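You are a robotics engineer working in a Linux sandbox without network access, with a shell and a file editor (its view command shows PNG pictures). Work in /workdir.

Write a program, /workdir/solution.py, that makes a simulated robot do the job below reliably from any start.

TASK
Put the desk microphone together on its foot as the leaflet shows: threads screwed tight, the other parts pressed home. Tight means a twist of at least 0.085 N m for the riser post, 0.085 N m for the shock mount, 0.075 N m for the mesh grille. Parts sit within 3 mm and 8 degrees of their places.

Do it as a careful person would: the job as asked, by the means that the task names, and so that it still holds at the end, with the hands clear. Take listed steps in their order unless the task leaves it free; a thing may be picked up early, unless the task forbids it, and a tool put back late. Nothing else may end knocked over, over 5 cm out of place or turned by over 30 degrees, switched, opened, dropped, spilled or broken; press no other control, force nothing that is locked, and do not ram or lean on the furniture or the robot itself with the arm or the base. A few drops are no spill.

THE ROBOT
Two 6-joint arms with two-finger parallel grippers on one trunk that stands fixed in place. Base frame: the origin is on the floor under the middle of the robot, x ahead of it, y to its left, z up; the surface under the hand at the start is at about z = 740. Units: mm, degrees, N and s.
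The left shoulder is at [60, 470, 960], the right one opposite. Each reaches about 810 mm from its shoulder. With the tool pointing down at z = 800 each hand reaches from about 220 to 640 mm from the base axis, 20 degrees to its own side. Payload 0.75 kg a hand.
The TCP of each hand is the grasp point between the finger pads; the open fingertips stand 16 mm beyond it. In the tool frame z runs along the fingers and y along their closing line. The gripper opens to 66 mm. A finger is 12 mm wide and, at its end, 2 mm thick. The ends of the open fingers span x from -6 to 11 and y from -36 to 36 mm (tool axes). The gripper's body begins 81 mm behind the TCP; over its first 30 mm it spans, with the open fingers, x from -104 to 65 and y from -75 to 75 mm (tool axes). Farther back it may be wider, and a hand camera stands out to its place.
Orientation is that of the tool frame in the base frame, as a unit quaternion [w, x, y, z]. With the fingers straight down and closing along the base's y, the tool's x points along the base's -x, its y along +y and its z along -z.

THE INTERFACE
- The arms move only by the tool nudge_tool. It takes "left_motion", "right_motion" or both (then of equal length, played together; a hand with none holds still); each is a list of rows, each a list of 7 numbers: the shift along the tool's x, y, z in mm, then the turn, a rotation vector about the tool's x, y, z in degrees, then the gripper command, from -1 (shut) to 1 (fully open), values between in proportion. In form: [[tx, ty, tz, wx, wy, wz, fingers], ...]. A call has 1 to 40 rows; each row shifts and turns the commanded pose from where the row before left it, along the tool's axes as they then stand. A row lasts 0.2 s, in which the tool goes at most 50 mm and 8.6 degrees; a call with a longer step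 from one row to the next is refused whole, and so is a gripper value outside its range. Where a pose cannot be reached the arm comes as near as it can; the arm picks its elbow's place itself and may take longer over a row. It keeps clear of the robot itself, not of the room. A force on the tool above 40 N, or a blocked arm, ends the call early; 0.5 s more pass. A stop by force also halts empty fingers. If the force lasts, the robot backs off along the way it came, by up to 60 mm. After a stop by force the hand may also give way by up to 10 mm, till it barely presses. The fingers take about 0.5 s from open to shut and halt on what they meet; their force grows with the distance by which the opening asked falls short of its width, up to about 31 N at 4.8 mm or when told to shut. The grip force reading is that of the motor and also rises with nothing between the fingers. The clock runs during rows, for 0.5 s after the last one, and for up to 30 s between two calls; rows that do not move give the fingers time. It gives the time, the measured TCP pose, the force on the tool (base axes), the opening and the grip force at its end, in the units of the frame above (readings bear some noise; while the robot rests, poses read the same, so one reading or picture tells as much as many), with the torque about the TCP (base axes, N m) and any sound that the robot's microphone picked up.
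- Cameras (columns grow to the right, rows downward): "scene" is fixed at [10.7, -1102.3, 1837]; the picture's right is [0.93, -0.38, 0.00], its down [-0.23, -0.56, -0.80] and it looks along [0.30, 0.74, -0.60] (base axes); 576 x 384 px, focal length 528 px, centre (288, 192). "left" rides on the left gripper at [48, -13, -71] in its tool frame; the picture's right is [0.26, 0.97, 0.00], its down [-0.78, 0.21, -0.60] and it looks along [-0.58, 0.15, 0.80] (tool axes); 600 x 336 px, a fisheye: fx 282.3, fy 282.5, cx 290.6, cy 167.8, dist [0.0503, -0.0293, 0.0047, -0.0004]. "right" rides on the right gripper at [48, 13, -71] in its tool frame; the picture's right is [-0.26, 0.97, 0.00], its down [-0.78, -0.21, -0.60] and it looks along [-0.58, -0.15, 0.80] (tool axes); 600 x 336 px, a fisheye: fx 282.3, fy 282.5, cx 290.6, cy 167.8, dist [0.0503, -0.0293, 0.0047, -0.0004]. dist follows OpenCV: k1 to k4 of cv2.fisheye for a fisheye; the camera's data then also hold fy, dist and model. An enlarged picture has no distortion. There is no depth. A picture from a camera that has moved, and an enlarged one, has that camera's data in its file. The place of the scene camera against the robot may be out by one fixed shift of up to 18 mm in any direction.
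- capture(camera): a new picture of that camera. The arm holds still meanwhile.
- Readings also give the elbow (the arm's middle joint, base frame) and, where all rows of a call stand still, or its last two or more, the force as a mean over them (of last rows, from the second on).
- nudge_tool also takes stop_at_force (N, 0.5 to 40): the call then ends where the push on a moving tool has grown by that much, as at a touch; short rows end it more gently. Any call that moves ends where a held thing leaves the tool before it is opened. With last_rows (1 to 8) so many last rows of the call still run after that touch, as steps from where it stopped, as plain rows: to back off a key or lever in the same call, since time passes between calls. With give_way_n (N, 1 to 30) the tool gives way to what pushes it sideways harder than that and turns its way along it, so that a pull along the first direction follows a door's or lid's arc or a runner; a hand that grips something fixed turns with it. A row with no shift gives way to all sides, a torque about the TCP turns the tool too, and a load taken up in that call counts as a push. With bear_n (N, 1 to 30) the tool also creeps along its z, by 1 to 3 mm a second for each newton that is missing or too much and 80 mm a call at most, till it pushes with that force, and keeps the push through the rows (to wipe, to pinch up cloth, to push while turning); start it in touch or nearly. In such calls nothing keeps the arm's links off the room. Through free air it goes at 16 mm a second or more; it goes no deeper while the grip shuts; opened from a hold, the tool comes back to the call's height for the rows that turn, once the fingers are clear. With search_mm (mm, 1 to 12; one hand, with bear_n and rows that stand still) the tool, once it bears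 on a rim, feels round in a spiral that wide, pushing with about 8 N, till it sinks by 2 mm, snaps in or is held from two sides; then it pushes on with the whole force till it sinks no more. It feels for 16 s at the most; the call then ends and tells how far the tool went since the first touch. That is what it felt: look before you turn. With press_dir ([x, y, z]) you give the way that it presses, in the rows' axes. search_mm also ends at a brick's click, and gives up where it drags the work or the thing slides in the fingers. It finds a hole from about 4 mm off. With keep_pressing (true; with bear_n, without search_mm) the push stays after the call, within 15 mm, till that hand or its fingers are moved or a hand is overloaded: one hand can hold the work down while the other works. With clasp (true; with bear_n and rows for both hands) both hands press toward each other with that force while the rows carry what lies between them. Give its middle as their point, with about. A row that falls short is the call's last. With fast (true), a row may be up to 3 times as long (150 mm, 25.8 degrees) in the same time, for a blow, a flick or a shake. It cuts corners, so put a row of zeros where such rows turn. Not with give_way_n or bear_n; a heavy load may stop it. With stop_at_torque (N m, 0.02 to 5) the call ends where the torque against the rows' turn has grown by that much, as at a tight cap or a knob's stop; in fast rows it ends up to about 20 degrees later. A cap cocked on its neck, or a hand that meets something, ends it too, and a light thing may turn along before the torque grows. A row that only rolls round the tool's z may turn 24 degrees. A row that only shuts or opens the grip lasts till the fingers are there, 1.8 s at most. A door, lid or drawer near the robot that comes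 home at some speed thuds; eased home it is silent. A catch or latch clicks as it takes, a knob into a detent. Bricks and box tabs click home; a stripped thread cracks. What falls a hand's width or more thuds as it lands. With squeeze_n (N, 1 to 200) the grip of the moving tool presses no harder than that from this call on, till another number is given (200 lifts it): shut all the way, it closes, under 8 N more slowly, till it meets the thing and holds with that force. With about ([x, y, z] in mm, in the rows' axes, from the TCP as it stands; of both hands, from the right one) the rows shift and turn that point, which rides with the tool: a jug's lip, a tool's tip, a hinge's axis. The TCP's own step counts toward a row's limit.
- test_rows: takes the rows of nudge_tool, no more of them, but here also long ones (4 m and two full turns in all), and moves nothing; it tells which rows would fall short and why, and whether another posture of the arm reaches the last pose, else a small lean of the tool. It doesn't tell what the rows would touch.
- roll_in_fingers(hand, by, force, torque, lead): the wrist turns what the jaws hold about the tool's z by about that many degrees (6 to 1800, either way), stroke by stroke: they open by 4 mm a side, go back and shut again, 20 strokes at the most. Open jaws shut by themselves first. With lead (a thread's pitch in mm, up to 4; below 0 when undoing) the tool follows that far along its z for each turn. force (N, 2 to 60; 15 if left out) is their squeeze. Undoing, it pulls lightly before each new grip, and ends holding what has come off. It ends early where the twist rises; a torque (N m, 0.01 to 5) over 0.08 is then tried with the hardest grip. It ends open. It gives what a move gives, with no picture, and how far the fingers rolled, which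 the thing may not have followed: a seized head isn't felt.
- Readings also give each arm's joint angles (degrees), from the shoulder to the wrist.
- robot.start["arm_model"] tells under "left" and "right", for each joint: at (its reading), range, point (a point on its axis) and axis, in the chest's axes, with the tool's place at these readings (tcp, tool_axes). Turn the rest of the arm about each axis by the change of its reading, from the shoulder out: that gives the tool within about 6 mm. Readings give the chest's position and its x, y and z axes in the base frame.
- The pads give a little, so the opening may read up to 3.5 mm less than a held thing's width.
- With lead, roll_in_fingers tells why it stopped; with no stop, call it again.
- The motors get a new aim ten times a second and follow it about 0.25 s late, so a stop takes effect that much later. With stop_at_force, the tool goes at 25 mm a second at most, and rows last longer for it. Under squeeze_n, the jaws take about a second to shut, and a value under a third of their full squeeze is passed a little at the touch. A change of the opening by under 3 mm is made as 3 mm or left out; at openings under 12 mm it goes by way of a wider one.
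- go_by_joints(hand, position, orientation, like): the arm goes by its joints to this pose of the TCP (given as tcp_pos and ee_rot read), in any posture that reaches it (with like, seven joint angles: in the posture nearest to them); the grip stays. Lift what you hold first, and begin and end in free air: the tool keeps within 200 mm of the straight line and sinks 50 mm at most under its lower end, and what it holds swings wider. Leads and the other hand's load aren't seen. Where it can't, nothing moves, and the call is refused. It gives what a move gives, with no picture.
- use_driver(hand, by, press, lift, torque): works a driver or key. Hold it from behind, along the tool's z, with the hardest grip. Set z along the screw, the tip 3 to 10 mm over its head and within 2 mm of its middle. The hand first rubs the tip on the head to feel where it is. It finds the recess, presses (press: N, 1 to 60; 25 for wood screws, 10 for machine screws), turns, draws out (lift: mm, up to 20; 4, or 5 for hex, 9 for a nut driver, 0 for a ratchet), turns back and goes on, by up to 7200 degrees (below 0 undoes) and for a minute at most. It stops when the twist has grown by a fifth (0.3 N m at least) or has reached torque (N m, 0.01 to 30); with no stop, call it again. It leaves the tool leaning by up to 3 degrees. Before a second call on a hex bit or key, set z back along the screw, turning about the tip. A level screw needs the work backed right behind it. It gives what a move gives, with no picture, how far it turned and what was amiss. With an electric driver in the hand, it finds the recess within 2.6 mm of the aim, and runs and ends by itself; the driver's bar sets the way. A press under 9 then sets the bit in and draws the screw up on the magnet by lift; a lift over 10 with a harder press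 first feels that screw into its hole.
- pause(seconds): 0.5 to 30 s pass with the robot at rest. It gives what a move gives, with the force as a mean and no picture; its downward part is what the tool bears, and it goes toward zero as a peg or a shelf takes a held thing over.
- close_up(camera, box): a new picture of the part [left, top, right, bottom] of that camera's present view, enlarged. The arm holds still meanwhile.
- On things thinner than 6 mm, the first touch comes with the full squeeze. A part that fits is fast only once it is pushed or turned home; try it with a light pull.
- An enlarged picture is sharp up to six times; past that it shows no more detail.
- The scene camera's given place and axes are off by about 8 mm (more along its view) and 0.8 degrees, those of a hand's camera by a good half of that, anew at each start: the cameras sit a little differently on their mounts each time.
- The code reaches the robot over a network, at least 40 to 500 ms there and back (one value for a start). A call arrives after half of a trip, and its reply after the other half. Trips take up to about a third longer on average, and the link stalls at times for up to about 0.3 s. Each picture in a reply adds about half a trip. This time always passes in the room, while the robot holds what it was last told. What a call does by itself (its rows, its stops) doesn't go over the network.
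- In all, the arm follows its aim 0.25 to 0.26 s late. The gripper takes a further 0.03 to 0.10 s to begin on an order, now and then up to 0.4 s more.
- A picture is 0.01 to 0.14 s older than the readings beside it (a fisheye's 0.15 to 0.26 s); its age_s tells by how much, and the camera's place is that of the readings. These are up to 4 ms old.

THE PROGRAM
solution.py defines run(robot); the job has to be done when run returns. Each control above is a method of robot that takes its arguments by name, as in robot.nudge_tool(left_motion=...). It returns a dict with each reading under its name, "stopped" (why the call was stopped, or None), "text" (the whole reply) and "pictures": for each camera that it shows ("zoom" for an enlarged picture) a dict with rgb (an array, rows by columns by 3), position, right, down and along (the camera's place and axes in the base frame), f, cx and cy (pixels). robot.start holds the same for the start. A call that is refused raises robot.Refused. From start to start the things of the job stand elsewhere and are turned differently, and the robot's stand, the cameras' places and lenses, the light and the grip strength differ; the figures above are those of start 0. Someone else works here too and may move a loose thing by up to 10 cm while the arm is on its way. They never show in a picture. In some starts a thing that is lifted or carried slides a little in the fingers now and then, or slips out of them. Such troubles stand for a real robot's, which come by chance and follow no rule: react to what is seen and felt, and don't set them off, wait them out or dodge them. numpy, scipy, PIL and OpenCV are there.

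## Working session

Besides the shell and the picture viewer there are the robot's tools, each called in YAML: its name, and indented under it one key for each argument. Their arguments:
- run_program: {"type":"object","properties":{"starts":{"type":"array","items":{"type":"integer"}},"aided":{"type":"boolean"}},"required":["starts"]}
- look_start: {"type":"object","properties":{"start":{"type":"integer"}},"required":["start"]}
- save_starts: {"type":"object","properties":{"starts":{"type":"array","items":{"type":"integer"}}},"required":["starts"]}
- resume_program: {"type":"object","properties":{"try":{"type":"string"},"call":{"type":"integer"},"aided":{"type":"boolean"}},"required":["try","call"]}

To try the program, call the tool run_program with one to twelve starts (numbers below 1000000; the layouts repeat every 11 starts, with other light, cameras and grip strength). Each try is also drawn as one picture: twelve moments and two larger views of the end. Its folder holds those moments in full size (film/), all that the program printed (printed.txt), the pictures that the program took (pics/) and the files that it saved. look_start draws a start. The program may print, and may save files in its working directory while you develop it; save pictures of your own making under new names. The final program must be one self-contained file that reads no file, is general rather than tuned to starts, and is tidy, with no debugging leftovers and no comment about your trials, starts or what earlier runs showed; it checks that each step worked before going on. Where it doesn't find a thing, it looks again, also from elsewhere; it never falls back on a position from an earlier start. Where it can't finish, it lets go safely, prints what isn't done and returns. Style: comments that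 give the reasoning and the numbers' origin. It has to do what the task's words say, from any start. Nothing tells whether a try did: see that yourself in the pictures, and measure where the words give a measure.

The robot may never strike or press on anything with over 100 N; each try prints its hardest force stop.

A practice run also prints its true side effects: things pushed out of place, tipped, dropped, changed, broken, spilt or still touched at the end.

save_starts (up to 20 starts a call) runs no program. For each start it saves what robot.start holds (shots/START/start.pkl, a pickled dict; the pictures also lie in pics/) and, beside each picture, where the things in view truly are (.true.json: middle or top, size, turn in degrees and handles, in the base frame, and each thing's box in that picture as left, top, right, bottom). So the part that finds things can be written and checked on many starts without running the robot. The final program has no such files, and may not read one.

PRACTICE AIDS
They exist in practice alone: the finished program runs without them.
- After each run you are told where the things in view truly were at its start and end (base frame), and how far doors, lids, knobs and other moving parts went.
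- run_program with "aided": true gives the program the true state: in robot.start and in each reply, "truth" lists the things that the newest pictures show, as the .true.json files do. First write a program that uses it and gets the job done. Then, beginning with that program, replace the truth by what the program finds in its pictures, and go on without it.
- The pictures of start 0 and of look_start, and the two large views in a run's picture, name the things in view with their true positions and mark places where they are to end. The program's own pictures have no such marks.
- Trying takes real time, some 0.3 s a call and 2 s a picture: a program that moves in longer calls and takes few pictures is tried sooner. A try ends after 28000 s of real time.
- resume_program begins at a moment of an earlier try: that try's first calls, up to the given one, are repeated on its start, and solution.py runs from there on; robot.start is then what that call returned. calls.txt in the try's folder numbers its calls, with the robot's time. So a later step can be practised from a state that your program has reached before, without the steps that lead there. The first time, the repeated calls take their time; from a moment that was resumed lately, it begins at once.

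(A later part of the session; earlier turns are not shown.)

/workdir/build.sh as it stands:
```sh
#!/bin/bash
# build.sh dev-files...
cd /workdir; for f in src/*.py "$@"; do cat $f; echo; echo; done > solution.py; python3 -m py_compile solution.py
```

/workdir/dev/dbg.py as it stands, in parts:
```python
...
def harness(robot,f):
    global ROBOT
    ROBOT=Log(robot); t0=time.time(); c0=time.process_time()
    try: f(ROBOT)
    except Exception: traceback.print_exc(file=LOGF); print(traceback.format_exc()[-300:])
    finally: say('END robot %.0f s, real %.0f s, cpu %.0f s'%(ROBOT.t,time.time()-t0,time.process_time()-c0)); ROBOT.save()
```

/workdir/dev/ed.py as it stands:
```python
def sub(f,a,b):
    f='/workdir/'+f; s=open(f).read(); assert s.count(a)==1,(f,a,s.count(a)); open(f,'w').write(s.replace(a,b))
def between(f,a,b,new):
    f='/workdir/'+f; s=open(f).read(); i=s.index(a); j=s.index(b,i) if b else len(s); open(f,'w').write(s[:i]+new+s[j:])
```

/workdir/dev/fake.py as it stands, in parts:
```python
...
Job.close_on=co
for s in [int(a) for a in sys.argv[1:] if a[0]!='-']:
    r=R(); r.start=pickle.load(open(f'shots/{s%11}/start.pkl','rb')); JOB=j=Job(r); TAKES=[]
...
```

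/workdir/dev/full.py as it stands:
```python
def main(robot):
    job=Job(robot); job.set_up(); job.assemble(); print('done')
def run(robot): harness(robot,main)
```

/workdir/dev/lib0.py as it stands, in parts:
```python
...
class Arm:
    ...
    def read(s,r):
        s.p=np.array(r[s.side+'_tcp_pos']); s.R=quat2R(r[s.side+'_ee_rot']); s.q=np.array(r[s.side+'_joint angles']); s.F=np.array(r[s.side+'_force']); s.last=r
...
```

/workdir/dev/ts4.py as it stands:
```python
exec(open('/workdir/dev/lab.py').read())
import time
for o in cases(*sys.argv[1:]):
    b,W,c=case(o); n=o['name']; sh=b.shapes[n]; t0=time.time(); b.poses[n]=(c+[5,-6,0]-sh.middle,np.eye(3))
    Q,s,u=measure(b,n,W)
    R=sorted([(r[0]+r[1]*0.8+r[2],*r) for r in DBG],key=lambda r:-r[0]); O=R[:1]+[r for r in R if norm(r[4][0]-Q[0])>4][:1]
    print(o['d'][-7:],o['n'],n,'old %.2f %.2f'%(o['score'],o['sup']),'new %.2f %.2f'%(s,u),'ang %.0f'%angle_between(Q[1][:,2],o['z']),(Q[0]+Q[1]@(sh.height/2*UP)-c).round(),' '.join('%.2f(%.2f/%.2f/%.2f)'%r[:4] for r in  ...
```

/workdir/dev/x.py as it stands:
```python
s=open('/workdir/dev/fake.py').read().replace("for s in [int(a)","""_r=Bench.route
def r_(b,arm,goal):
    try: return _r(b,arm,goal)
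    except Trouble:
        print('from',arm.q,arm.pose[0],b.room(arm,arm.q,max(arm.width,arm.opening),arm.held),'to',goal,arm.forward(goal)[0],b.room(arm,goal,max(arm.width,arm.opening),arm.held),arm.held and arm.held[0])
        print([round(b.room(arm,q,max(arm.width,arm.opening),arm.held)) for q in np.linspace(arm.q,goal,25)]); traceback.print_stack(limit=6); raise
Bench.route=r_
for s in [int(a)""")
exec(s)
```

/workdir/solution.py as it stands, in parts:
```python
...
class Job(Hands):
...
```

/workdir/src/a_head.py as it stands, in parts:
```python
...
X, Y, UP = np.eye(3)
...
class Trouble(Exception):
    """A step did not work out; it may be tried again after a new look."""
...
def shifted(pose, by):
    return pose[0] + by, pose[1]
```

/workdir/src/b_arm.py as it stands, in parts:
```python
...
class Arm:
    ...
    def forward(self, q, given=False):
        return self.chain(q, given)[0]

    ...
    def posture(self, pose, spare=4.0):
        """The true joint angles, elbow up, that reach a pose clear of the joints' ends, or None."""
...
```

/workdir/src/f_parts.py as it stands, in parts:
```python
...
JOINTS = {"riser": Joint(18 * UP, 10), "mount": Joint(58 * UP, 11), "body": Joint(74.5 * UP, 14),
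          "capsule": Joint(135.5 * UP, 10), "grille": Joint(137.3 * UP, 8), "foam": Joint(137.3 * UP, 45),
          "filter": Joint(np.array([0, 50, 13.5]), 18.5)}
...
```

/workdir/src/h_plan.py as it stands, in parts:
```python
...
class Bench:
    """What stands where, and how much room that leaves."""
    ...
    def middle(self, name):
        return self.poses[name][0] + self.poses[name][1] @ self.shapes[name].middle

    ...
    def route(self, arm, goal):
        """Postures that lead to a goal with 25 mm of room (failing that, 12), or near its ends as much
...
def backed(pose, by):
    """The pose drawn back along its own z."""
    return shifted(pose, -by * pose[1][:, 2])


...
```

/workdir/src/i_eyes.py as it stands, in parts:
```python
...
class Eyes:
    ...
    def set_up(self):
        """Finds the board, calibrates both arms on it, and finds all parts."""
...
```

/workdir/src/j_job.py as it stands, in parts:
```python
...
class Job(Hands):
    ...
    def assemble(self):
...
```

```bash
cd /workdir && python3 - <<'E'
exec(open('/workdir/dev/ed.py').read())
between('src/h_plan.py','    def route(self','    def travel','''    def route(self, arm, goal):
        """Postures that lead to a goal with 25 mm of room (failing that, less), or near its ends as much
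        as they have. Where the direct way is blocked, the arm is raised, or first drawn clear as well."""
        room = functools.cache(lambda q: self.room(arm, np.array(q), max(arm.width, arm.opening), arm.held))

        @functools.cache
        def free(a, b, wanted):
            least = min(room(a) - 2, room(b) - 2, wanted)
            return least > min(room(tuple(arm.q)), room(tuple(goal)), wanted) - 4 and all(
                room(tuple(q)) > least for q in np.linspace(a, b, 25)[1:-1])

        def ways_out(q):
            pose = arm.forward(q)
            inward = np.clip(420 - pose[0][0], -50, 50) * X      # between the robot's platform and the leaflet
            drawn = [arm.posture(end) for end in (backed(pose, 70), shifted(pose, 70 * UP + inward))]
            for rank, first in enumerate([[q]] + [[q, other] for other in drawn if other is not None]):
                for lift in (0, 10, 22, 40):
                    yield lift + 30 * rank, first + [first[-1] - lift * np.eye(6)[1]] * (lift > 0)

        ways = sorted(itertools.product(ways_out(arm.q), ways_out(goal)), key=lambda way: way[0][0] + way[1][0])
        for wanted, ((_, out), (_, back)) in itertools.product((25, 12, 4), ways):
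            stops = [tuple(q) for q in out + back[::-1]]
            if all(free(a, b, wanted) for a, b in zip(stops, stops[1:])):
                return stops
        raise Trouble(f"there is no free way for the {arm.side} arm")

''')
E
python3 dev/x.py 13 18 2>&1 | cut -c1-250; python3 dev/x.py -r -v 20 2>&1 | tail -n 12 | cut -c1-200; python3 dev/ts4.py foot 2>&1 | tail -n 50 | cut -c1-160
```

```text
  File "<string>", line 1991, in fit
  File "<string>", line 1802, in fetch
  File "<string>", line 17, in study
  File "<string>", line 1523, in views
  File "<string>", line 1274, in travel
  File "<string>", line 37, in r_
from [ 67.97  42.06  90.79 -44.72  81.51 -40.9 ] [335.6  159.72 815.93] 8.942602833158467 to [ 39.54   6.32 124.41   7.86  34.21 -11.21] [337.2  221.62 863.85] 47.53518678412775 None
[9, 5, 3, 1, -2, -3, -4, -5, -5, -4, -5, -4, -3, -1, 2, 5, 9, 13, 17, 22, 27, 33, 37, 42, 48]
body: there is no free way for the left arm
13 16s 2429 riseR0 footL0 riseR0 riseR0 mounL0 bodyL5 bodyL2 bodyL0 capsL0 capsL0 grilR3 grilR0 foamR0 filtR5 filtR0
18 11s 2119 footL0 riseL2 riseL0 mounL0 bodyL1 bodyL0 bodyL0 capsL0 grilR1 grilR0 foamR0 foamR0 filtR5 filtR0
    take body left [ 45.05  25.91 110.32  -0.    43.77  -4.95] 0.0 [ 0.  0. 45.]
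    take capsule left [ 29.12  41.19  86.11   0.91  52.32 -21.45] 0.1 [ 0.  0. 20.]
    take grille right [25.59 61.36 49.46 22.43 88.55 26.09] 1.4 [ 0.  0. 25.]
    put grille [  56.51   46.55  100.95 -102.16   48.87  143.5 ] [-0.04 -0.06  1.12] [0.8 1.  0.1]
    take grille right [40.5  51.   64.09 -0.   64.91  0.5 ] 0.0 [ 0.  0. 25.]
    take foam right [ 17.46  34.78  96.12  18.73  46.65 -85.1 ] 0.4 [ 0.  0. 32.]
    take filter right [ 22.17  68.14  36.56  28.75  57.77 -82.06] 2.7 [  0.   0. 100.]
    put filter [ 42.35  35.95 105.86 -38.92  53.72 112.51] [-0.07 -0.07  1.11] [0.8 1.  0.1]
    take filter right [ 30.96  32.24 110.93 -40.1   37.78 -71.66] 0.5 [ 0.  0. 38.]
    take filter right [38.74 47.96 85.97 62.78 65.46 52.34] 1.4 [ 0.  0. 38.]
    take filter right [38.74 47.96 85.97 62.78 65.46 52.34] 1.4 [ 0.  0. 38.]
20 12s 2194 riseR1 footR1 riseR0 mounL0 bodyL1 bodyL0 capsL0 grilR1 grilR0 foamR0 filtR3 filtR1 filtR1 filtR1
start11 30 foot old 1.07 0.57 new 1.11 0.52 ang 0 [ 1. -0. -1.]  6.3s
start11 33 foot old 1.21 0.58 new 1.20 0.62 ang 1 [ 2. -2.  0.]  3.9s
start11 89 foot old 1.17 0.59 new 1.08 0.69 ang 0 [ 1. -1. 56.]  8.9s
start11 92 foot old 1.14 0.67 new 1.09 0.69 ang 0 [ 1. -2. 56.]  9.3s
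start11 122 foot old 1.13 0.58 new 1.06 0.69 ang 0 [ 1. -1. 68.]  12.9s
start11 125 foot old 1.13 0.54 new 1.11 0.63 ang 0 [ 1. -2. 67.]  15.9s
start11 128 foot old 1.18 0.65 new 1.12 0.71 ang 0 [ 1. -2. 67.]  15.2s
start11 131 foot old 1.14 0.57 new 1.13 0.61 ang 0 [ 2. -2. 68.]  14.5s
start11 134 foot old 1.12 0.58 new 1.07 0.61 ang 0 [ 0. -1. 67.]  12.6s
start11 157 foot old 1.13 0.65 new 1.10 0.67 ang 0 [ 1. -2. 79.]  12.8s
start14 30 foot old 1.15 0.55 new 1.13 0.59 ang 0 [-0. -1. -1.]  4.4s
start14 37 foot old 1.17 0.60 new 1.22 0.61 ang 0 [-0. -1. -0.]  4.0s
start14 46 foot old 1.16 0.53 new 1.21 0.52 ang 0 [ 0. -2. -1.]  4.4s
start14 54 foot old 1.17 0.68 new 1.22 0.69 ang 0 [ 1. -1. -0.]  4.8s
start14 78 foot old 1.17 0.67 new 1.12 0.58 ang 0 [-0. -2. -1.]  4.4s
start14 97 foot old 1.11 0.42 new 0.99 0.41 ang 1 [ 2. -3. 19.]  6.4s
start14 100 foot old 1.06 0.41 new 0.99 0.37 ang 1 [ 2. -4. 19.]  5.8s
start14 103 foot old 1.05 0.56 new 1.05 0.45 ang 0 [ 1. -2. 19.]  7.6s
start14 105 foot old 1.10 0.35 new 0.95 0.36 ang 1 [ 2. -4. 19.]  5.9s
start14 108 foot old 1.12 0.44 new 1.01 0.35 ang 0 [ 2. -3. 19.]  5.9s
start14 111 foot old 1.11 0.45 new 1.02 0.44 ang 0 [ 2. -4. 19.]  5.8s
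start20 30 foot old 1.13 0.53 new 1.13 0.52 ang 0 [-0.  1. -0.]  5.5s
start20 37 foot old 1.18 0.58 new 1.17 0.47 ang 0 [-0.  0. -1.]  4.4s
start20 40 foot old 1.10 0.46 new 1.12 0.46 ang 1 [-1. -0. -1.]  5.4s
start20 43 foot old 1.16 0.59 new 1.17 0.60 ang 0 [ 0. -0. -1.]  4.0s
start20 52 foot old 1.09 0.59 new 1.09 0.57 ang 1 [-0.  0. -1.]  5.1s
start20 75 foot old 1.05 0.53 new 1.03 0.48 ang 0 [ 0.  0. -0.]  3.9s
start20 98 foot old 1.07 0.54 new 1.11 0.56 ang 0 [-0.  0. -1.]  3.5s
start20 121 foot old 1.08 0.49 new 1.11 0.51 ang 1 [-1. -0. -1.]  4.7s
start21 30 foot old 1.14 0.57 new 1.07 0.57 ang 0 [-0. -1.  0.]  5.0s
start21 33 foot old 1.12 0.56 new 1.10 0.58 ang 1 [-0. -3. -1.]  4.0s
start21 36 foot old 1.20 0.69 new 1.21 0.51 ang 1 [-1. -2. -1.]  4.2s
start21 39 foot old 1.10 0.51 new 1.11 0.60 ang 1 [-1. -3. -0.]  3.9s
start21 48 foot old 1.17 0.64 new 1.21 0.56 ang 1 [-0. -2. -1.]  3.0s
start21 51 foot old 1.10 0.57 new 1.15 0.59 ang 1 [-0. -2. -1.]  3.8s
start21 77 foot old 1.17 0.52 new 1.03 0.42 ang 1 [ 0. -3. 18.]  3.6s
start21 94 foot old 1.15 0.49 new 1.14 0.47 ang 0 [ 1. -2. 32.]  5.6s
start21 123 foot old 1.19 0.40 new 1.09 0.43 ang 0 [-0. -2. 67.]  9.2s
start21 145 foot old 1.17 0.56 new 1.13 0.56 ang 0 [-0. -2. 78.]  10.2s
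start21 153 foot old 1.05 0.57 new 1.03 0.57 ang 0 [-5. -1. 78.]  13.1s
start21 155 foot old 1.07 0.57 new 1.07 0.54 ang 0 [-6. -1. 78.]  14.0s
start21 158 foot old 1.10 0.59 new 1.11 0.61 ang 0 [-5. -1. 78.]  12.2s
start21 161 foot old 1.11 0.61 new 1.05 0.55 ang 0 [-5. -2. 78.]  9.9s
start21 164 foot old 1.08 0.60 new 1.12 0.59 ang 0 [-5. -2. 78.]  9.3s
start21 167 foot old 1.06 0.62 new 1.10 0.60 ang 0 [-5. -2. 78.]  8.3s
```

```bash
cd /workdir && cat > dev/x.py <<'E'
s=open('/workdir/dev/fake.py').read().replace("for s in [int(a)","""_r=Bench.route
def r_(b,arm,goal):
    try: return _r(b,arm,goal)
    except Trouble:
        rm=lambda q,but=():round(b.room(arm,q,max(arm.width,arm.opening),arm.held,but))
        print(arm.pose,arm.width,{n:b.middle(n) for n in b.poses},{n:rm(arm.q,[n]) for n in b.poses})
        for end in (backed(arm.pose,70),backed(arm.pose,35),shifted(arm.pose,70*UP),shifted(arm.pose,[50,0,70]),shifted(arm.pose,[0,50,70])):
            q=arm.posture(end); print(q, q is not None and [rm(x) for x in np.linspace(arm.q,q,12)])
        for l in (10,22,40): print([rm(x) for x in np.linspace(arm.q,arm.q-l*np.eye(6)[1],12)])
        raise
Bench.route=r_
for s in [int(a)""")
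exec(s)
E
python3 dev/x.py 13 2>&1 | cut -c1-450
```

```text
(array([335.6 , 159.72, 815.93]), array([[ 0.4 ,  0.77,  0.51],
       [ 0.47, -0.64,  0.6 ],
       [ 0.79, -0.  , -0.62]])) 54 {'foot': array([300.  ,  -0.02, 769.32]), 'capsule': array([568.17,  68.07, 766.05]), 'grille': array([ 510.22, -167.  ,  768.44]), 'foam': array([ 426.91, -138.03,  770.16]), 'filter': array([645.36, -75.85, 764.49]), 'body': array([365.04, 194.93, 774.65])} {'foot': 13, 'capsule': 9, 'grille': 9, 'foam': 9, 'filter': 9, 'body': 9}
[ 73.64  41.25  81.99 -41.02  91.58 -44.15] [9, 7, 7, 5, 2, -1, -5, -8, -11, -15, -17, -18]
[ 70.89  41.38  86.81 -42.65  86.41 -42.52] [9, 8, 8, 7, 7, 5, 4, 2, 0, -1, -3, -5]
[ 67.97  33.79  90.15 -44.14  87.88 -47.16] [9, 7, 7, 6, 8, 11, 12, 14, 17, 20, 23, 27]
[ 62.5   37.21  83.72 -46.82  86.69 -52.55] [9, 3, 0, -4, -6, -5, -6, -4, 1, 6, 12, 19]
[ 65.41  26.88 102.9  -45.91  82.3  -44.47] [9, 10, 12, 14, 14, 14, 15, 17, 19, 21, 24, 27]
[9, 5, 4, 3, 5, 5, 6, 10, 15, 20, 27, 33]
[9, 3, 5, 8, 19, 33, 49, 65, 80, 94, 109, 125]
[9, 5, 15, 40, 69, 96, 123, 151, 180, 208, 235, 256]
body: there is no free way for the left arm
13 10s 2429 riseR0 footL0 riseR0 riseR0 mounL0 bodyL5 bodyL2 bodyL0 capsL0 capsL0 grilR3 grilR0 foamR0 filtR5 filtR0
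```

```bash
cd /workdir && python3 - <<'E'
exec(open('/workdir/dev/ed.py').read())
sub('src/h_plan.py','(backed(pose, 70), shifted(pose, 70 * UP + inward))]','(backed(pose, 70), shifted(pose, 70 * UP), shifted(pose, 70 * UP + inward))]')
sub('src/h_plan.py','itertools.product((25, 12, 4), ways)','itertools.product((25, 12, 2), ways)')
E
python3 dev/x.py 13 2>&1 | cut -c1-450; python3 -m pyflakes src/*.py 2>&1 | head -3; ./build.sh dev/log.py dev/dbg.py dev/full.py; python3 -m pyflakes solution.py 2>&1 | head; grep -n "[^._a-z]fill(" src/*.py
```

```text
13 15s 2261 riseR0 footL0 riseR0 riseR0 mounL0 bodyL5 bodyL2 bodyL0 capsL0 capsL0 grilR3 grilR0 foamR0 filtR5 filtR0
python3.13: No module named pyflakes
python3.13: No module named pyflakes
src/c_board.py:46:    def fill(self, mask, points, pose=None):
```

```bash
cd /workdir && cat > dev/only_filter.py <<'E'
def main(robot):
    job=Job(robot); job.set_up(); job.fitted=[n for n in JOINTS if n!='filter']; job.assemble(); print('done')
def run(robot): harness(robot,main)
E
./build.sh dev/log.py dev/dbg.py dev/only_filter.py; df -h /workdir | tail -1; du -sh runs
```

```text
/dev/vda        252G  2.3G   79G   3% /
893M	runs
```

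run_program:
  starts: [11,12,13,14,15,16,17,18,19,20,21]
  aided: true

```text
start 11: the program ran to its end; ended at 649 s after 244 calls; force stops 0; side effects: none; picture: runs/024_start11/film.png
truly, at the start (base frame, mm): stand foot middle [525.0, 70.0, 764.0], turned -90.0 degrees; riser post middle [427.0, -121.0, 755.0], turned -179.0 degrees; shock mount middle [455.0, 341.0, 761.0], turned 71.0 degrees; microphone body middle [642.0, 237.0, 767.0], turned -129.0 degrees; microphone capsule middle [456.0, 190.0, 763.0], turned -116.0 degrees; mesh grille middle [477.0, -60.0, 768.0], turned -115.0 degrees; foam windscreen middle [473.0, -178.0, 778.0], turned 180.0 degrees; pop filter middle [643.0, -48.0, 765.0], turned 0.0 degrees; beige project board middle [565.0, 70.0, 750.0], turned -90.0 degrees
truly, at the end (base frame, mm): stand foot middle [525.0, 70.0, 764.0], turned -90.0 degrees; riser post middle [427.0, -121.0, 755.0], turned -179.0 degrees; shock mount middle [455.0, 341.0, 761.0], turned 71.0 degrees; microphone body middle [642.0, 237.0, 767.0], turned -129.0 degrees; microphone capsule middle [456.0, 190.0, 763.0], turned -116.0 degrees; mesh grille middle [477.0, -60.0, 768.0], turned -115.0 degrees; foam windscreen middle [473.0, -178.0, 778.0], turned 180.0 degrees; pop filter middle [643.0, -48.0, 765.0], turned 0.0 degrees; beige project board middle [565.0, 70.0, 750.0], turned -90.0 degrees; microphone leaflet middle [829.0, -2.0, 873.0], turned -85.0 degrees
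filter: the riser is not to be found
filter: the riser is not where it was
filter: the riser is not to be found
filter: the riser is not where it was
filter: the riser is not where it was
me, [self.look(name, planned, min(SHAPES[name].radius + 15, 55))])
    ~~~~~~~~~~~~^^^^^^^^^^^^^^^^^^^^^^^^^^^^^^^^^^^^^^^^^^^^^^^^^^^^^^^^^^^^^^^^^^^^^
  File "solution.py", line 1584, in confirm
    raise Trouble(f"the {name} is not where it was")
<run_path>.Trouble: the riser is not where it was

start 12: the program ran to its end; ended at 745 s after 314 calls; force stops 0; side effects: none; picture: runs/024_start12/film.png
truly, at the start (base frame, mm): stand foot middle [479.0, 67.0, 764.0], turned 167.0 degrees; riser post middle [643.0, 329.0, 755.0], turned 89.0 degrees; shock mount middle [445.0, 281.0, 767.0], turned 41.0 degrees; microphone body middle [635.0, 201.0, 767.0], turned -167.0 degrees; microphone capsule middle [564.0, -105.0, 763.0], turned -13.0 degrees; mesh grille middle [367.0, -90.0, 760.0], turned 87.0 degrees; foam windscreen middle [535.0, -195.0, 775.0], turned -104.0 degrees; pop filter middle [643.0, -48.0, 765.0], turned 0.0 degrees; beige project board middle [565.0, 70.0, 750.0], turned -90.0 degrees
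truly, at the end (base frame, mm): stand foot middle [479.0, 67.0, 764.0], turned 167.0 degrees; riser post middle [643.0, 329.0, 755.0], turned 89.0 degrees; shock mount middle [445.0, 281.0, 767.0], turned 41.0 degrees; microphone body middle [635.0, 201.0, 767.0], turned -167.0 degrees; microphone capsule middle [564.0, -105.0, 763.0], turned -13.0 degrees; mesh grille middle [363.0, -170.0, 766.0], turned -60.0 degrees; foam windscreen middle [535.0, -195.0, 775.0], turned -104.0 degrees; pop filter middle [643.0, -48.0, 765.0], turned 0.0 degrees; beige project board middle [565.0, 70.0, 750.0], turned -90.0 degrees; microphone leaflet middle [840.0, 188.0, 873.0], turned -90.0 degrees
filter: the riser is not where it was
filter: the riser is not to be found
filter: the riser is not where it was
filter: the riser is not to be found
filter: the riser is not to be found
 2006, in fit
    self.bring_foot(name)
    ~~~~~~~~~~~~~~~^^^^^^
  File "solution.py", line 1802, in bring_foot
    self.study(other)
    ~~~~~~~~~~^^^^^^^
  File "solution.py", line 1576, in study
    raise Trouble(f"the {name} is not to be found")
<run_path>.Trouble: the riser is not to be found

start 13: the program ran to its end; ended at 1301 s after 590 calls; force stops 0; side effects: none; picture: runs/024_start13/film.png
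truly, at the start (base frame, mm): stand foot middle [459.0, 90.0, 764.0], turned -1.0 degrees; riser post middle [455.0, -24.0, 758.0], turned 121.0 degrees; shock mount middle [533.0, 266.0, 767.0], turned 129.0 degrees; microphone body middle [667.0, 90.0, 767.0], turned -180.0 degrees; microphone capsule middle [567.0, 67.0, 763.0], turned 174.0 degrees; mesh grille middle [507.0, -168.0, 768.0], turned -68.0 degrees; foam windscreen middle [423.0, -139.0, 775.0], turned -111.0 degrees; pop filter middle [643.0, -48.0, 765.0], turned 0.0 degrees; beige project board middle [565.0, 70.0, 750.0], turned -90.0 degrees
truly, at the end (base frame, mm): stand foot middle [307.0, 7.0, 756.0], turned 35.0 degrees; riser post middle [455.0, -24.0, 758.0], turned 121.0 degrees; shock mount middle [533.0, 266.0, 767.0], turned 129.0 degrees; microphone body middle [667.0, 90.0, 767.0], turned -180.0 degrees; microphone capsule middle [567.0, 67.0, 763.0], turned 174.0 degrees; mesh grille middle [506.0, -168.0, 768.0], turned -68.0 degrees; foam windscreen middle [423.0, -139.0, 775.0], turned -111.0 degrees; pop filter middle [495.0, -317.0, 746.0], turned 89.0 degrees; beige project board middle [565.0, 70.0, 750.0], turned -90.0 degrees
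filter: the filter can't be brought to lie well
filter: the filter can't be brought to lie well
filter: the filter can't be brought to lie well
filter: the filter can't be brought to lie well
filter: the filter can't be brought to lie well
28, in assemble
    self.fit(name)
    ~~~~~~~~^^^^^^
  File "solution.py", line 2009, in fit
    self.fetch(name)
    ~~~~~~~~~~^^^^^^
  File "solution.py", line 1825, in fetch
    raise Trouble(f"the {name} can't be brought to lie well")
<run_path>.Trouble: the filter can't be brought to lie well

start 14: the program ran to its end; ended at 450 s after 168 calls; force stops 0; side effects: none; picture: runs/024_start14/film.png
truly, at the start (base frame, mm): stand foot middle [426.0, 118.0, 764.0], turned -172.0 degrees; riser post middle [512.0, 345.0, 758.0], turned -1.0 degrees; shock mount middle [397.0, 320.0, 767.0], turned 151.0 degrees; microphone body middle [619.0, 302.0, 767.0], turned 151.0 degrees; microphone capsule middle [503.0, 244.0, 763.0], turned 85.0 degrees; mesh grille middle [334.0, 19.0, 760.0], turned -156.0 degrees; foam windscreen middle [505.0, -43.0, 778.0], turned 19.0 degrees; pop filter middle [591.0, 7.0, 765.0], turned -1.0 degrees; beige project board middle [515.0, 126.0, 750.0], turned -91.0 degrees; microphone leaflet middle [792.0, 208.0, 873.0], turned -85.0 degrees
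truly, at the end (base frame, mm): stand foot middle [304.0, 3.0, 756.0], turned 37.0 degrees; riser post middle [512.0, 346.0, 758.0], turned 88.0 degrees; shock mount middle [397.0, 320.0, 767.0], turned 151.0 degrees; microphone body middle [617.0, 299.0, 767.0], turned -126.0 degrees; microphone capsule middle [503.0, 244.0, 763.0], turned 85.0 degrees; mesh grille middle [366.0, -183.0, 766.0], turned 91.0 degrees; foam windscreen middle [507.0, 10.0, 778.0], turned 21.0 degrees; pop filter middle [591.0, 6.0, 765.0], turned -1.0 degrees; beige project board middle [515.0, 126.0, 750.0], turned -91.0 degrees; microphone leaflet middle [792.0, 208.0, 873.0], turned -85.0 degrees
filter: there is no way to take the filter
filter: there is no way to take the filter
filter: there is no way to take the filter
filter: there is no way to take the filter
filter: there is no way to take the filter
, line 2009, in fit
    self.fetch(name)
    ~~~~~~~~~~^^^^^^
  File "solution.py", line 1824, in fetch
    self.shift(name)
    ~~~~~~~~~~^^^^^^
  File "solution.py", line 1711, in shift
    raise Trouble(f"there is no way to take the {name}")
<run_path>.Trouble: there is no way to take the filter

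start 15: the program ran to its end; ended at 380 s after 178 calls; force stops 0; side effects: none; picture: runs/024_start15/film.png
truly, at the start (base frame, mm): stand foot middle [477.0, -87.0, 764.0], turned 75.0 degrees; riser post middle [534.0, 84.0, 758.0], turned -94.0 degrees; shock mount middle [450.0, 187.0, 767.0], turned 104.0 degrees; microphone body middle [676.0, 109.0, 767.0], turned -146.0 degrees; microphone capsule middle [547.0, 248.0, 753.0], turned -30.0 degrees; mesh grille middle [374.0, -345.0, 760.0], turned -47.0 degrees; foam windscreen middle [539.0, -245.0, 778.0], turned -79.0 degrees; pop filter middle [643.0, -148.0, 765.0], turned 0.0 degrees; beige project board middle [565.0, -30.0, 750.0], turned -90.0 degrees
truly, at the end (base frame, mm): stand foot middle [307.0, 0.0, 756.0], turned 36.0 degrees; riser post middle [534.0, 84.0, 758.0], turned -94.0 degrees; shock mount middle [450.0, 187.0, 767.0], turned 104.0 degrees; microphone body middle [676.0, 109.0, 767.0], turned -146.0 degrees; microphone capsule middle [547.0, 248.0, 753.0], turned -30.0 degrees; mesh grille middle [374.0, -345.0, 760.0], turned -47.0 degrees; foam windscreen middle [539.0, -245.0, 778.0], turned -79.0 degrees; pop filter middle [336.0, -41.0, 853.0], turned -145.0 degrees; teal t-shirt middle [580.0, 720.0, 742.0], its own corners (two of the hem, then the upper outer ends) [[213.0, 969.0, 742.0], [213.0, 471.0, 742.0], [763.0, 358.0, 741.0], [762.0, 1082.0, 741.0]], the middle of its top edge [893.0, 720.0, 742.0], 100% lying open
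done

start 16: the program ran to its end; ended at 1077 s after 516 calls; force stops 0; side effects: none; picture: runs/024_start16/film.png
truly, at the start (base frame, mm): stand foot middle [429.0, 42.0, 763.0], turned 140.0 degrees; riser post middle [592.0, 307.0, 758.0], turned -104.0 degrees; shock mount middle [471.0, 256.0, 767.0], turned -42.0 degrees; microphone body middle [664.0, 230.0, 767.0], turned 110.0 degrees; microphone capsule middle [483.0, 177.0, 763.0], turned -126.0 degrees; mesh grille middle [549.0, -122.0, 768.0], turned 115.0 degrees; foam windscreen middle [421.0, -159.0, 775.0], turned 120.0 degrees; pop filter middle [643.0, -48.0, 765.0], turned 0.0 degrees; beige project board middle [565.0, 70.0, 750.0], turned -90.0 degrees
truly, at the end (base frame, mm): stand foot middle [305.0, 3.0, 756.0], turned 37.0 degrees; riser post middle [592.0, 307.0, 758.0], turned -104.0 degrees; shock mount middle [471.0, 256.0, 767.0], turned -42.0 degrees; microphone body middle [664.0, 230.0, 767.0], turned 110.0 degrees; microphone capsule middle [483.0, 177.0, 763.0], turned -126.0 degrees; mesh grille middle [549.0, -122.0, 768.0], turned 115.0 degrees; foam windscreen middle [421.0, -159.0, 775.0], turned 120.0 degrees; pop filter middle [518.0, -299.0, 746.0], turned 105.0 degrees; beige project board middle [565.0, 70.0, 750.0], turned -90.0 degrees
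filter: the filter can't be brought to lie well
filter: the filter can't be brought to lie well
filter: the filter can't be brought to its place as it is held
filter: the filter can't be brought to lie well
filter: the filter can't be brought to lie well
28, in assemble
    self.fit(name)
    ~~~~~~~~^^^^^^
  File "solution.py", line 2009, in fit
    self.fetch(name)
    ~~~~~~~~~~^^^^^^
  File "solution.py", line 1825, in fetch
    raise Trouble(f"the {name} can't be brought to lie well")
<run_path>.Trouble: the filter can't be brought to lie well

start 17: the program ran to its end; ended at 432 s after 187 calls; force stops 0; side effects: none; picture: runs/024_start17/film.png
truly, at the start (base frame, mm): stand foot middle [442.0, 11.0, 763.0], turned -5.0 degrees; riser post middle [520.0, -171.0, 758.0], turned 107.0 degrees; shock mount middle [483.0, 160.0, 767.0], turned 145.0 degrees; microphone body middle [644.0, 7.0, 767.0], turned -147.0 degrees; microphone capsule middle [577.0, -209.0, 763.0], turned -11.0 degrees; mesh grille middle [447.0, -274.0, 768.0], turned 120.0 degrees; foam windscreen middle [541.0, -337.0, 770.0], turned -153.0 degrees; pop filter middle [650.0, -176.0, 765.0], turned -1.0 degrees; beige project board middle [574.0, -57.0, 750.0], turned -91.0 degrees; microphone leaflet middle [833.0, -188.0, 873.0], turned -87.0 degrees
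truly, at the end (base frame, mm): stand foot middle [316.0, 5.0, 756.0], turned 36.0 degrees; riser post middle [520.0, -171.0, 758.0], turned 107.0 degrees; shock mount middle [482.0, 160.0, 767.0], turned 145.0 degrees; microphone body middle [643.0, 7.0, 767.0], turned -147.0 degrees; microphone capsule middle [577.0, -209.0, 763.0], turned -11.0 degrees; mesh grille middle [447.0, -274.0, 768.0], turned 120.0 degrees; foam windscreen middle [541.0, -337.0, 770.0], turned -153.0 degrees; pop filter middle [346.0, -36.0, 853.0], turned -145.0 degrees; teal t-shirt middle [580.0, 670.0, 742.0], its own corners (two of the hem, then the upper outer ends) [[213.0, 919.0, 742.0], [213.0, 421.0, 742.0], [763.0, 308.0, 741.0], [762.0, 1032.0, 741.0]], the middle of its top edge [893.0, 670.0, 742.0], 100% lying open
done

start 18: the program ran to its end; ended at 767 s after 335 calls; force stops 0; side effects: none; picture: runs/024_start18/film.png
truly, at the start (base frame, mm): stand foot middle [455.0, 66.0, 764.0], turned 87.0 degrees; riser post middle [348.0, 164.0, 750.0], turned -24.0 degrees; shock mount middle [448.0, 290.0, 767.0], turned -63.0 degrees; microphone body middle [675.0, 132.0, 767.0], turned -91.0 degrees; microphone capsule middle [576.0, 279.0, 763.0], turned -39.0 degrees; mesh grille middle [446.0, -146.0, 768.0], turned 31.0 degrees; foam windscreen middle [551.0, -77.0, 778.0], turned -153.0 degrees; pop filter middle [643.0, -48.0, 765.0], turned 0.0 degrees; beige project board middle [565.0, 70.0, 750.0], turned -90.0 degrees
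truly, at the end (base frame, mm): stand foot middle [455.0, 66.0, 764.0], turned 87.0 degrees; riser post middle [348.0, 164.0, 750.0], turned -24.0 degrees; shock mount middle [448.0, 290.0, 767.0], turned -63.0 degrees; microphone body middle [675.0, 132.0, 767.0], turned -91.0 degrees; microphone capsule middle [576.0, 279.0, 763.0], turned -39.0 degrees; mesh grille middle [446.0, -146.0, 768.0], turned 31.0 degrees; foam windscreen middle [551.0, -77.0, 778.0], turned -153.0 degrees; pop filter middle [643.0, -48.0, 765.0], turned 0.0 degrees; beige project board middle [565.0, 70.0, 750.0], turned -90.0 degrees; microphone leaflet middle [853.0, 102.0, 873.0], turned -98.0 degrees
filter: the riser is not to be found
filter: the riser is not to be found
filter: the riser is not to be found
filter: the riser is not where it was
filter: the riser is not to be found
 2006, in fit
    self.bring_foot(name)
    ~~~~~~~~~~~~~~~^^^^^^
  File "solution.py", line 1802, in bring_foot
    self.study(other)
    ~~~~~~~~~~^^^^^^^
  File "solution.py", line 1576, in study
    raise Trouble(f"the {name} is not to be found")
<run_path>.Trouble: the riser is not to be found

start 19: the program ran to its end; ended at 911 s after 375 calls; force stops 0; side effects: none; picture: runs/024_start19/film.png
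truly, at the start (base frame, mm): stand foot middle [389.0, 137.0, 764.0], turned 81.0 degrees; riser post middle [305.0, 332.0, 750.0], turned -175.0 degrees; shock mount middle [526.0, 196.0, 767.0], turned -69.0 degrees; microphone body middle [535.0, 294.0, 767.0], turned -107.0 degrees; microphone capsule middle [394.0, 24.0, 763.0], turned 95.0 degrees; mesh grille middle [453.0, 0.0, 774.0], turned -90.0 degrees; foam windscreen middle [401.0, -147.0, 775.0], turned -141.0 degrees; pop filter middle [593.0, 2.0, 765.0], turned 0.0 degrees; beige project board middle [515.0, 120.0, 750.0], turned -90.0 degrees
truly, at the end (base frame, mm): stand foot middle [389.0, 137.0, 764.0], turned 81.0 degrees; riser post middle [305.0, 332.0, 750.0], turned -175.0 degrees; shock mount middle [526.0, 196.0, 767.0], turned -69.0 degrees; microphone body middle [535.0, 294.0, 767.0], turned -107.0 degrees; microphone capsule middle [332.0, 329.0, 755.0], turned 116.0 degrees; mesh grille middle [453.0, 0.0, 774.0], turned -90.0 degrees; foam windscreen middle [401.0, -147.0, 775.0], turned -141.0 degrees; pop filter middle [593.0, 2.0, 765.0], turned 0.0 degrees; beige project board middle [515.0, 120.0, 750.0], turned -90.0 degrees; microphone leaflet middle [783.0, 60.0, 873.0], turned -85.0 degrees
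filter: the riser is not where it was
filter: the riser is not to be found
filter: the riser is not to be found
filter: the riser is not to be found
filter: the riser is not to be found
 2006, in fit
    self.bring_foot(name)
    ~~~~~~~~~~~~~~~^^^^^^
  File "solution.py", line 1802, in bring_foot
    self.study(other)
    ~~~~~~~~~~^^^^^^^
  File "solution.py", line 1576, in study
    raise Trouble(f"the {name} is not to be found")
<run_path>.Trouble: the riser is not to be found

start 20: the program ran to its end; ended at 458 s after 200 calls; force stops 0; side effects: none; picture: runs/024_start20/film.png
truly, at the start (base frame, mm): stand foot middle [493.0, -50.0, 764.0], turned 180.0 degrees; riser post middle [481.0, 56.0, 758.0], turned -172.0 degrees; shock mount middle [564.0, 189.0, 767.0], turned -93.0 degrees; microphone body middle [680.0, 183.0, 767.0], turned 101.0 degrees; microphone capsule middle [482.0, 233.0, 755.0], turned -156.0 degrees; mesh grille middle [490.0, -182.0, 768.0], turned 83.0 degrees; foam windscreen middle [491.0, -292.0, 776.0], turned 162.0 degrees; pop filter middle [643.0, -148.0, 765.0], turned 0.0 degrees; beige project board middle [565.0, -30.0, 750.0], turned -90.0 degrees
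truly, at the end (base frame, mm): stand foot middle [306.0, -4.0, 756.0], turned 37.0 degrees; riser post middle [340.0, -167.0, 766.0], turned 115.0 degrees; shock mount middle [564.0, 189.0, 767.0], turned -93.0 degrees; microphone body middle [680.0, 184.0, 767.0], turned 101.0 degrees; microphone capsule middle [482.0, 233.0, 755.0], turned -156.0 degrees; mesh grille middle [489.0, -182.0, 768.0], turned 83.0 degrees; foam windscreen middle [491.0, -292.0, 776.0], turned 162.0 degrees; pop filter middle [336.0, -45.0, 853.0], turned -144.0 degrees
filter: there is no way to take the filter
done

start 21: the program ran to its end; ended at 571 s after 247 calls; force stops 0; side effects: none; picture: runs/024_start21/film.png
truly, at the start (base frame, mm): stand foot middle [529.0, -27.0, 764.0], turned -91.0 degrees; riser post middle [489.0, 131.0, 758.0], turned 111.0 degrees; shock mount middle [510.0, 216.0, 767.0], turned -111.0 degrees; microphone body middle [592.0, 183.0, 767.0], turned -78.0 degrees; microphone capsule middle [426.0, -140.0, 753.0], turned 90.0 degrees; mesh grille middle [522.0, -170.0, 768.0], turned -92.0 degrees; foam windscreen middle [487.0, -254.0, 778.0], turned -111.0 degrees; pop filter middle [645.0, -147.0, 765.0], turned -1.0 degrees; beige project board middle [569.0, -28.0, 750.0], turned -91.0 degrees
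truly, at the end (base frame, mm): stand foot middle [309.0, 1.0, 756.0], turned 33.0 degrees; riser post middle [489.0, 131.0, 758.0], turned 111.0 degrees; shock mount middle [510.0, 216.0, 767.0], turned -111.0 degrees; microphone body middle [592.0, 183.0, 767.0], turned -78.0 degrees; microphone capsule middle [426.0, -140.0, 753.0], turned 90.0 degrees; mesh grille middle [522.0, -170.0, 768.0], turned -92.0 degrees; foam windscreen middle [546.0, -235.0, 778.0], turned -108.0 degrees; pop filter middle [337.0, -41.0, 853.0], turned -148.0 degrees; teal t-shirt middle [580.0, 720.0, 742.0], its own corners (two of the hem, then the upper outer ends) [[213.0, 969.0, 742.0], [213.0, 471.0, 742.0], [763.0, 358.0, 741.0], [762.0, 1082.0, 741.0]], the middle of its top edge [893.0, 720.0, 742.0], 100% lying open
filter: the filter is not home
filter: the filter is not home
done
```

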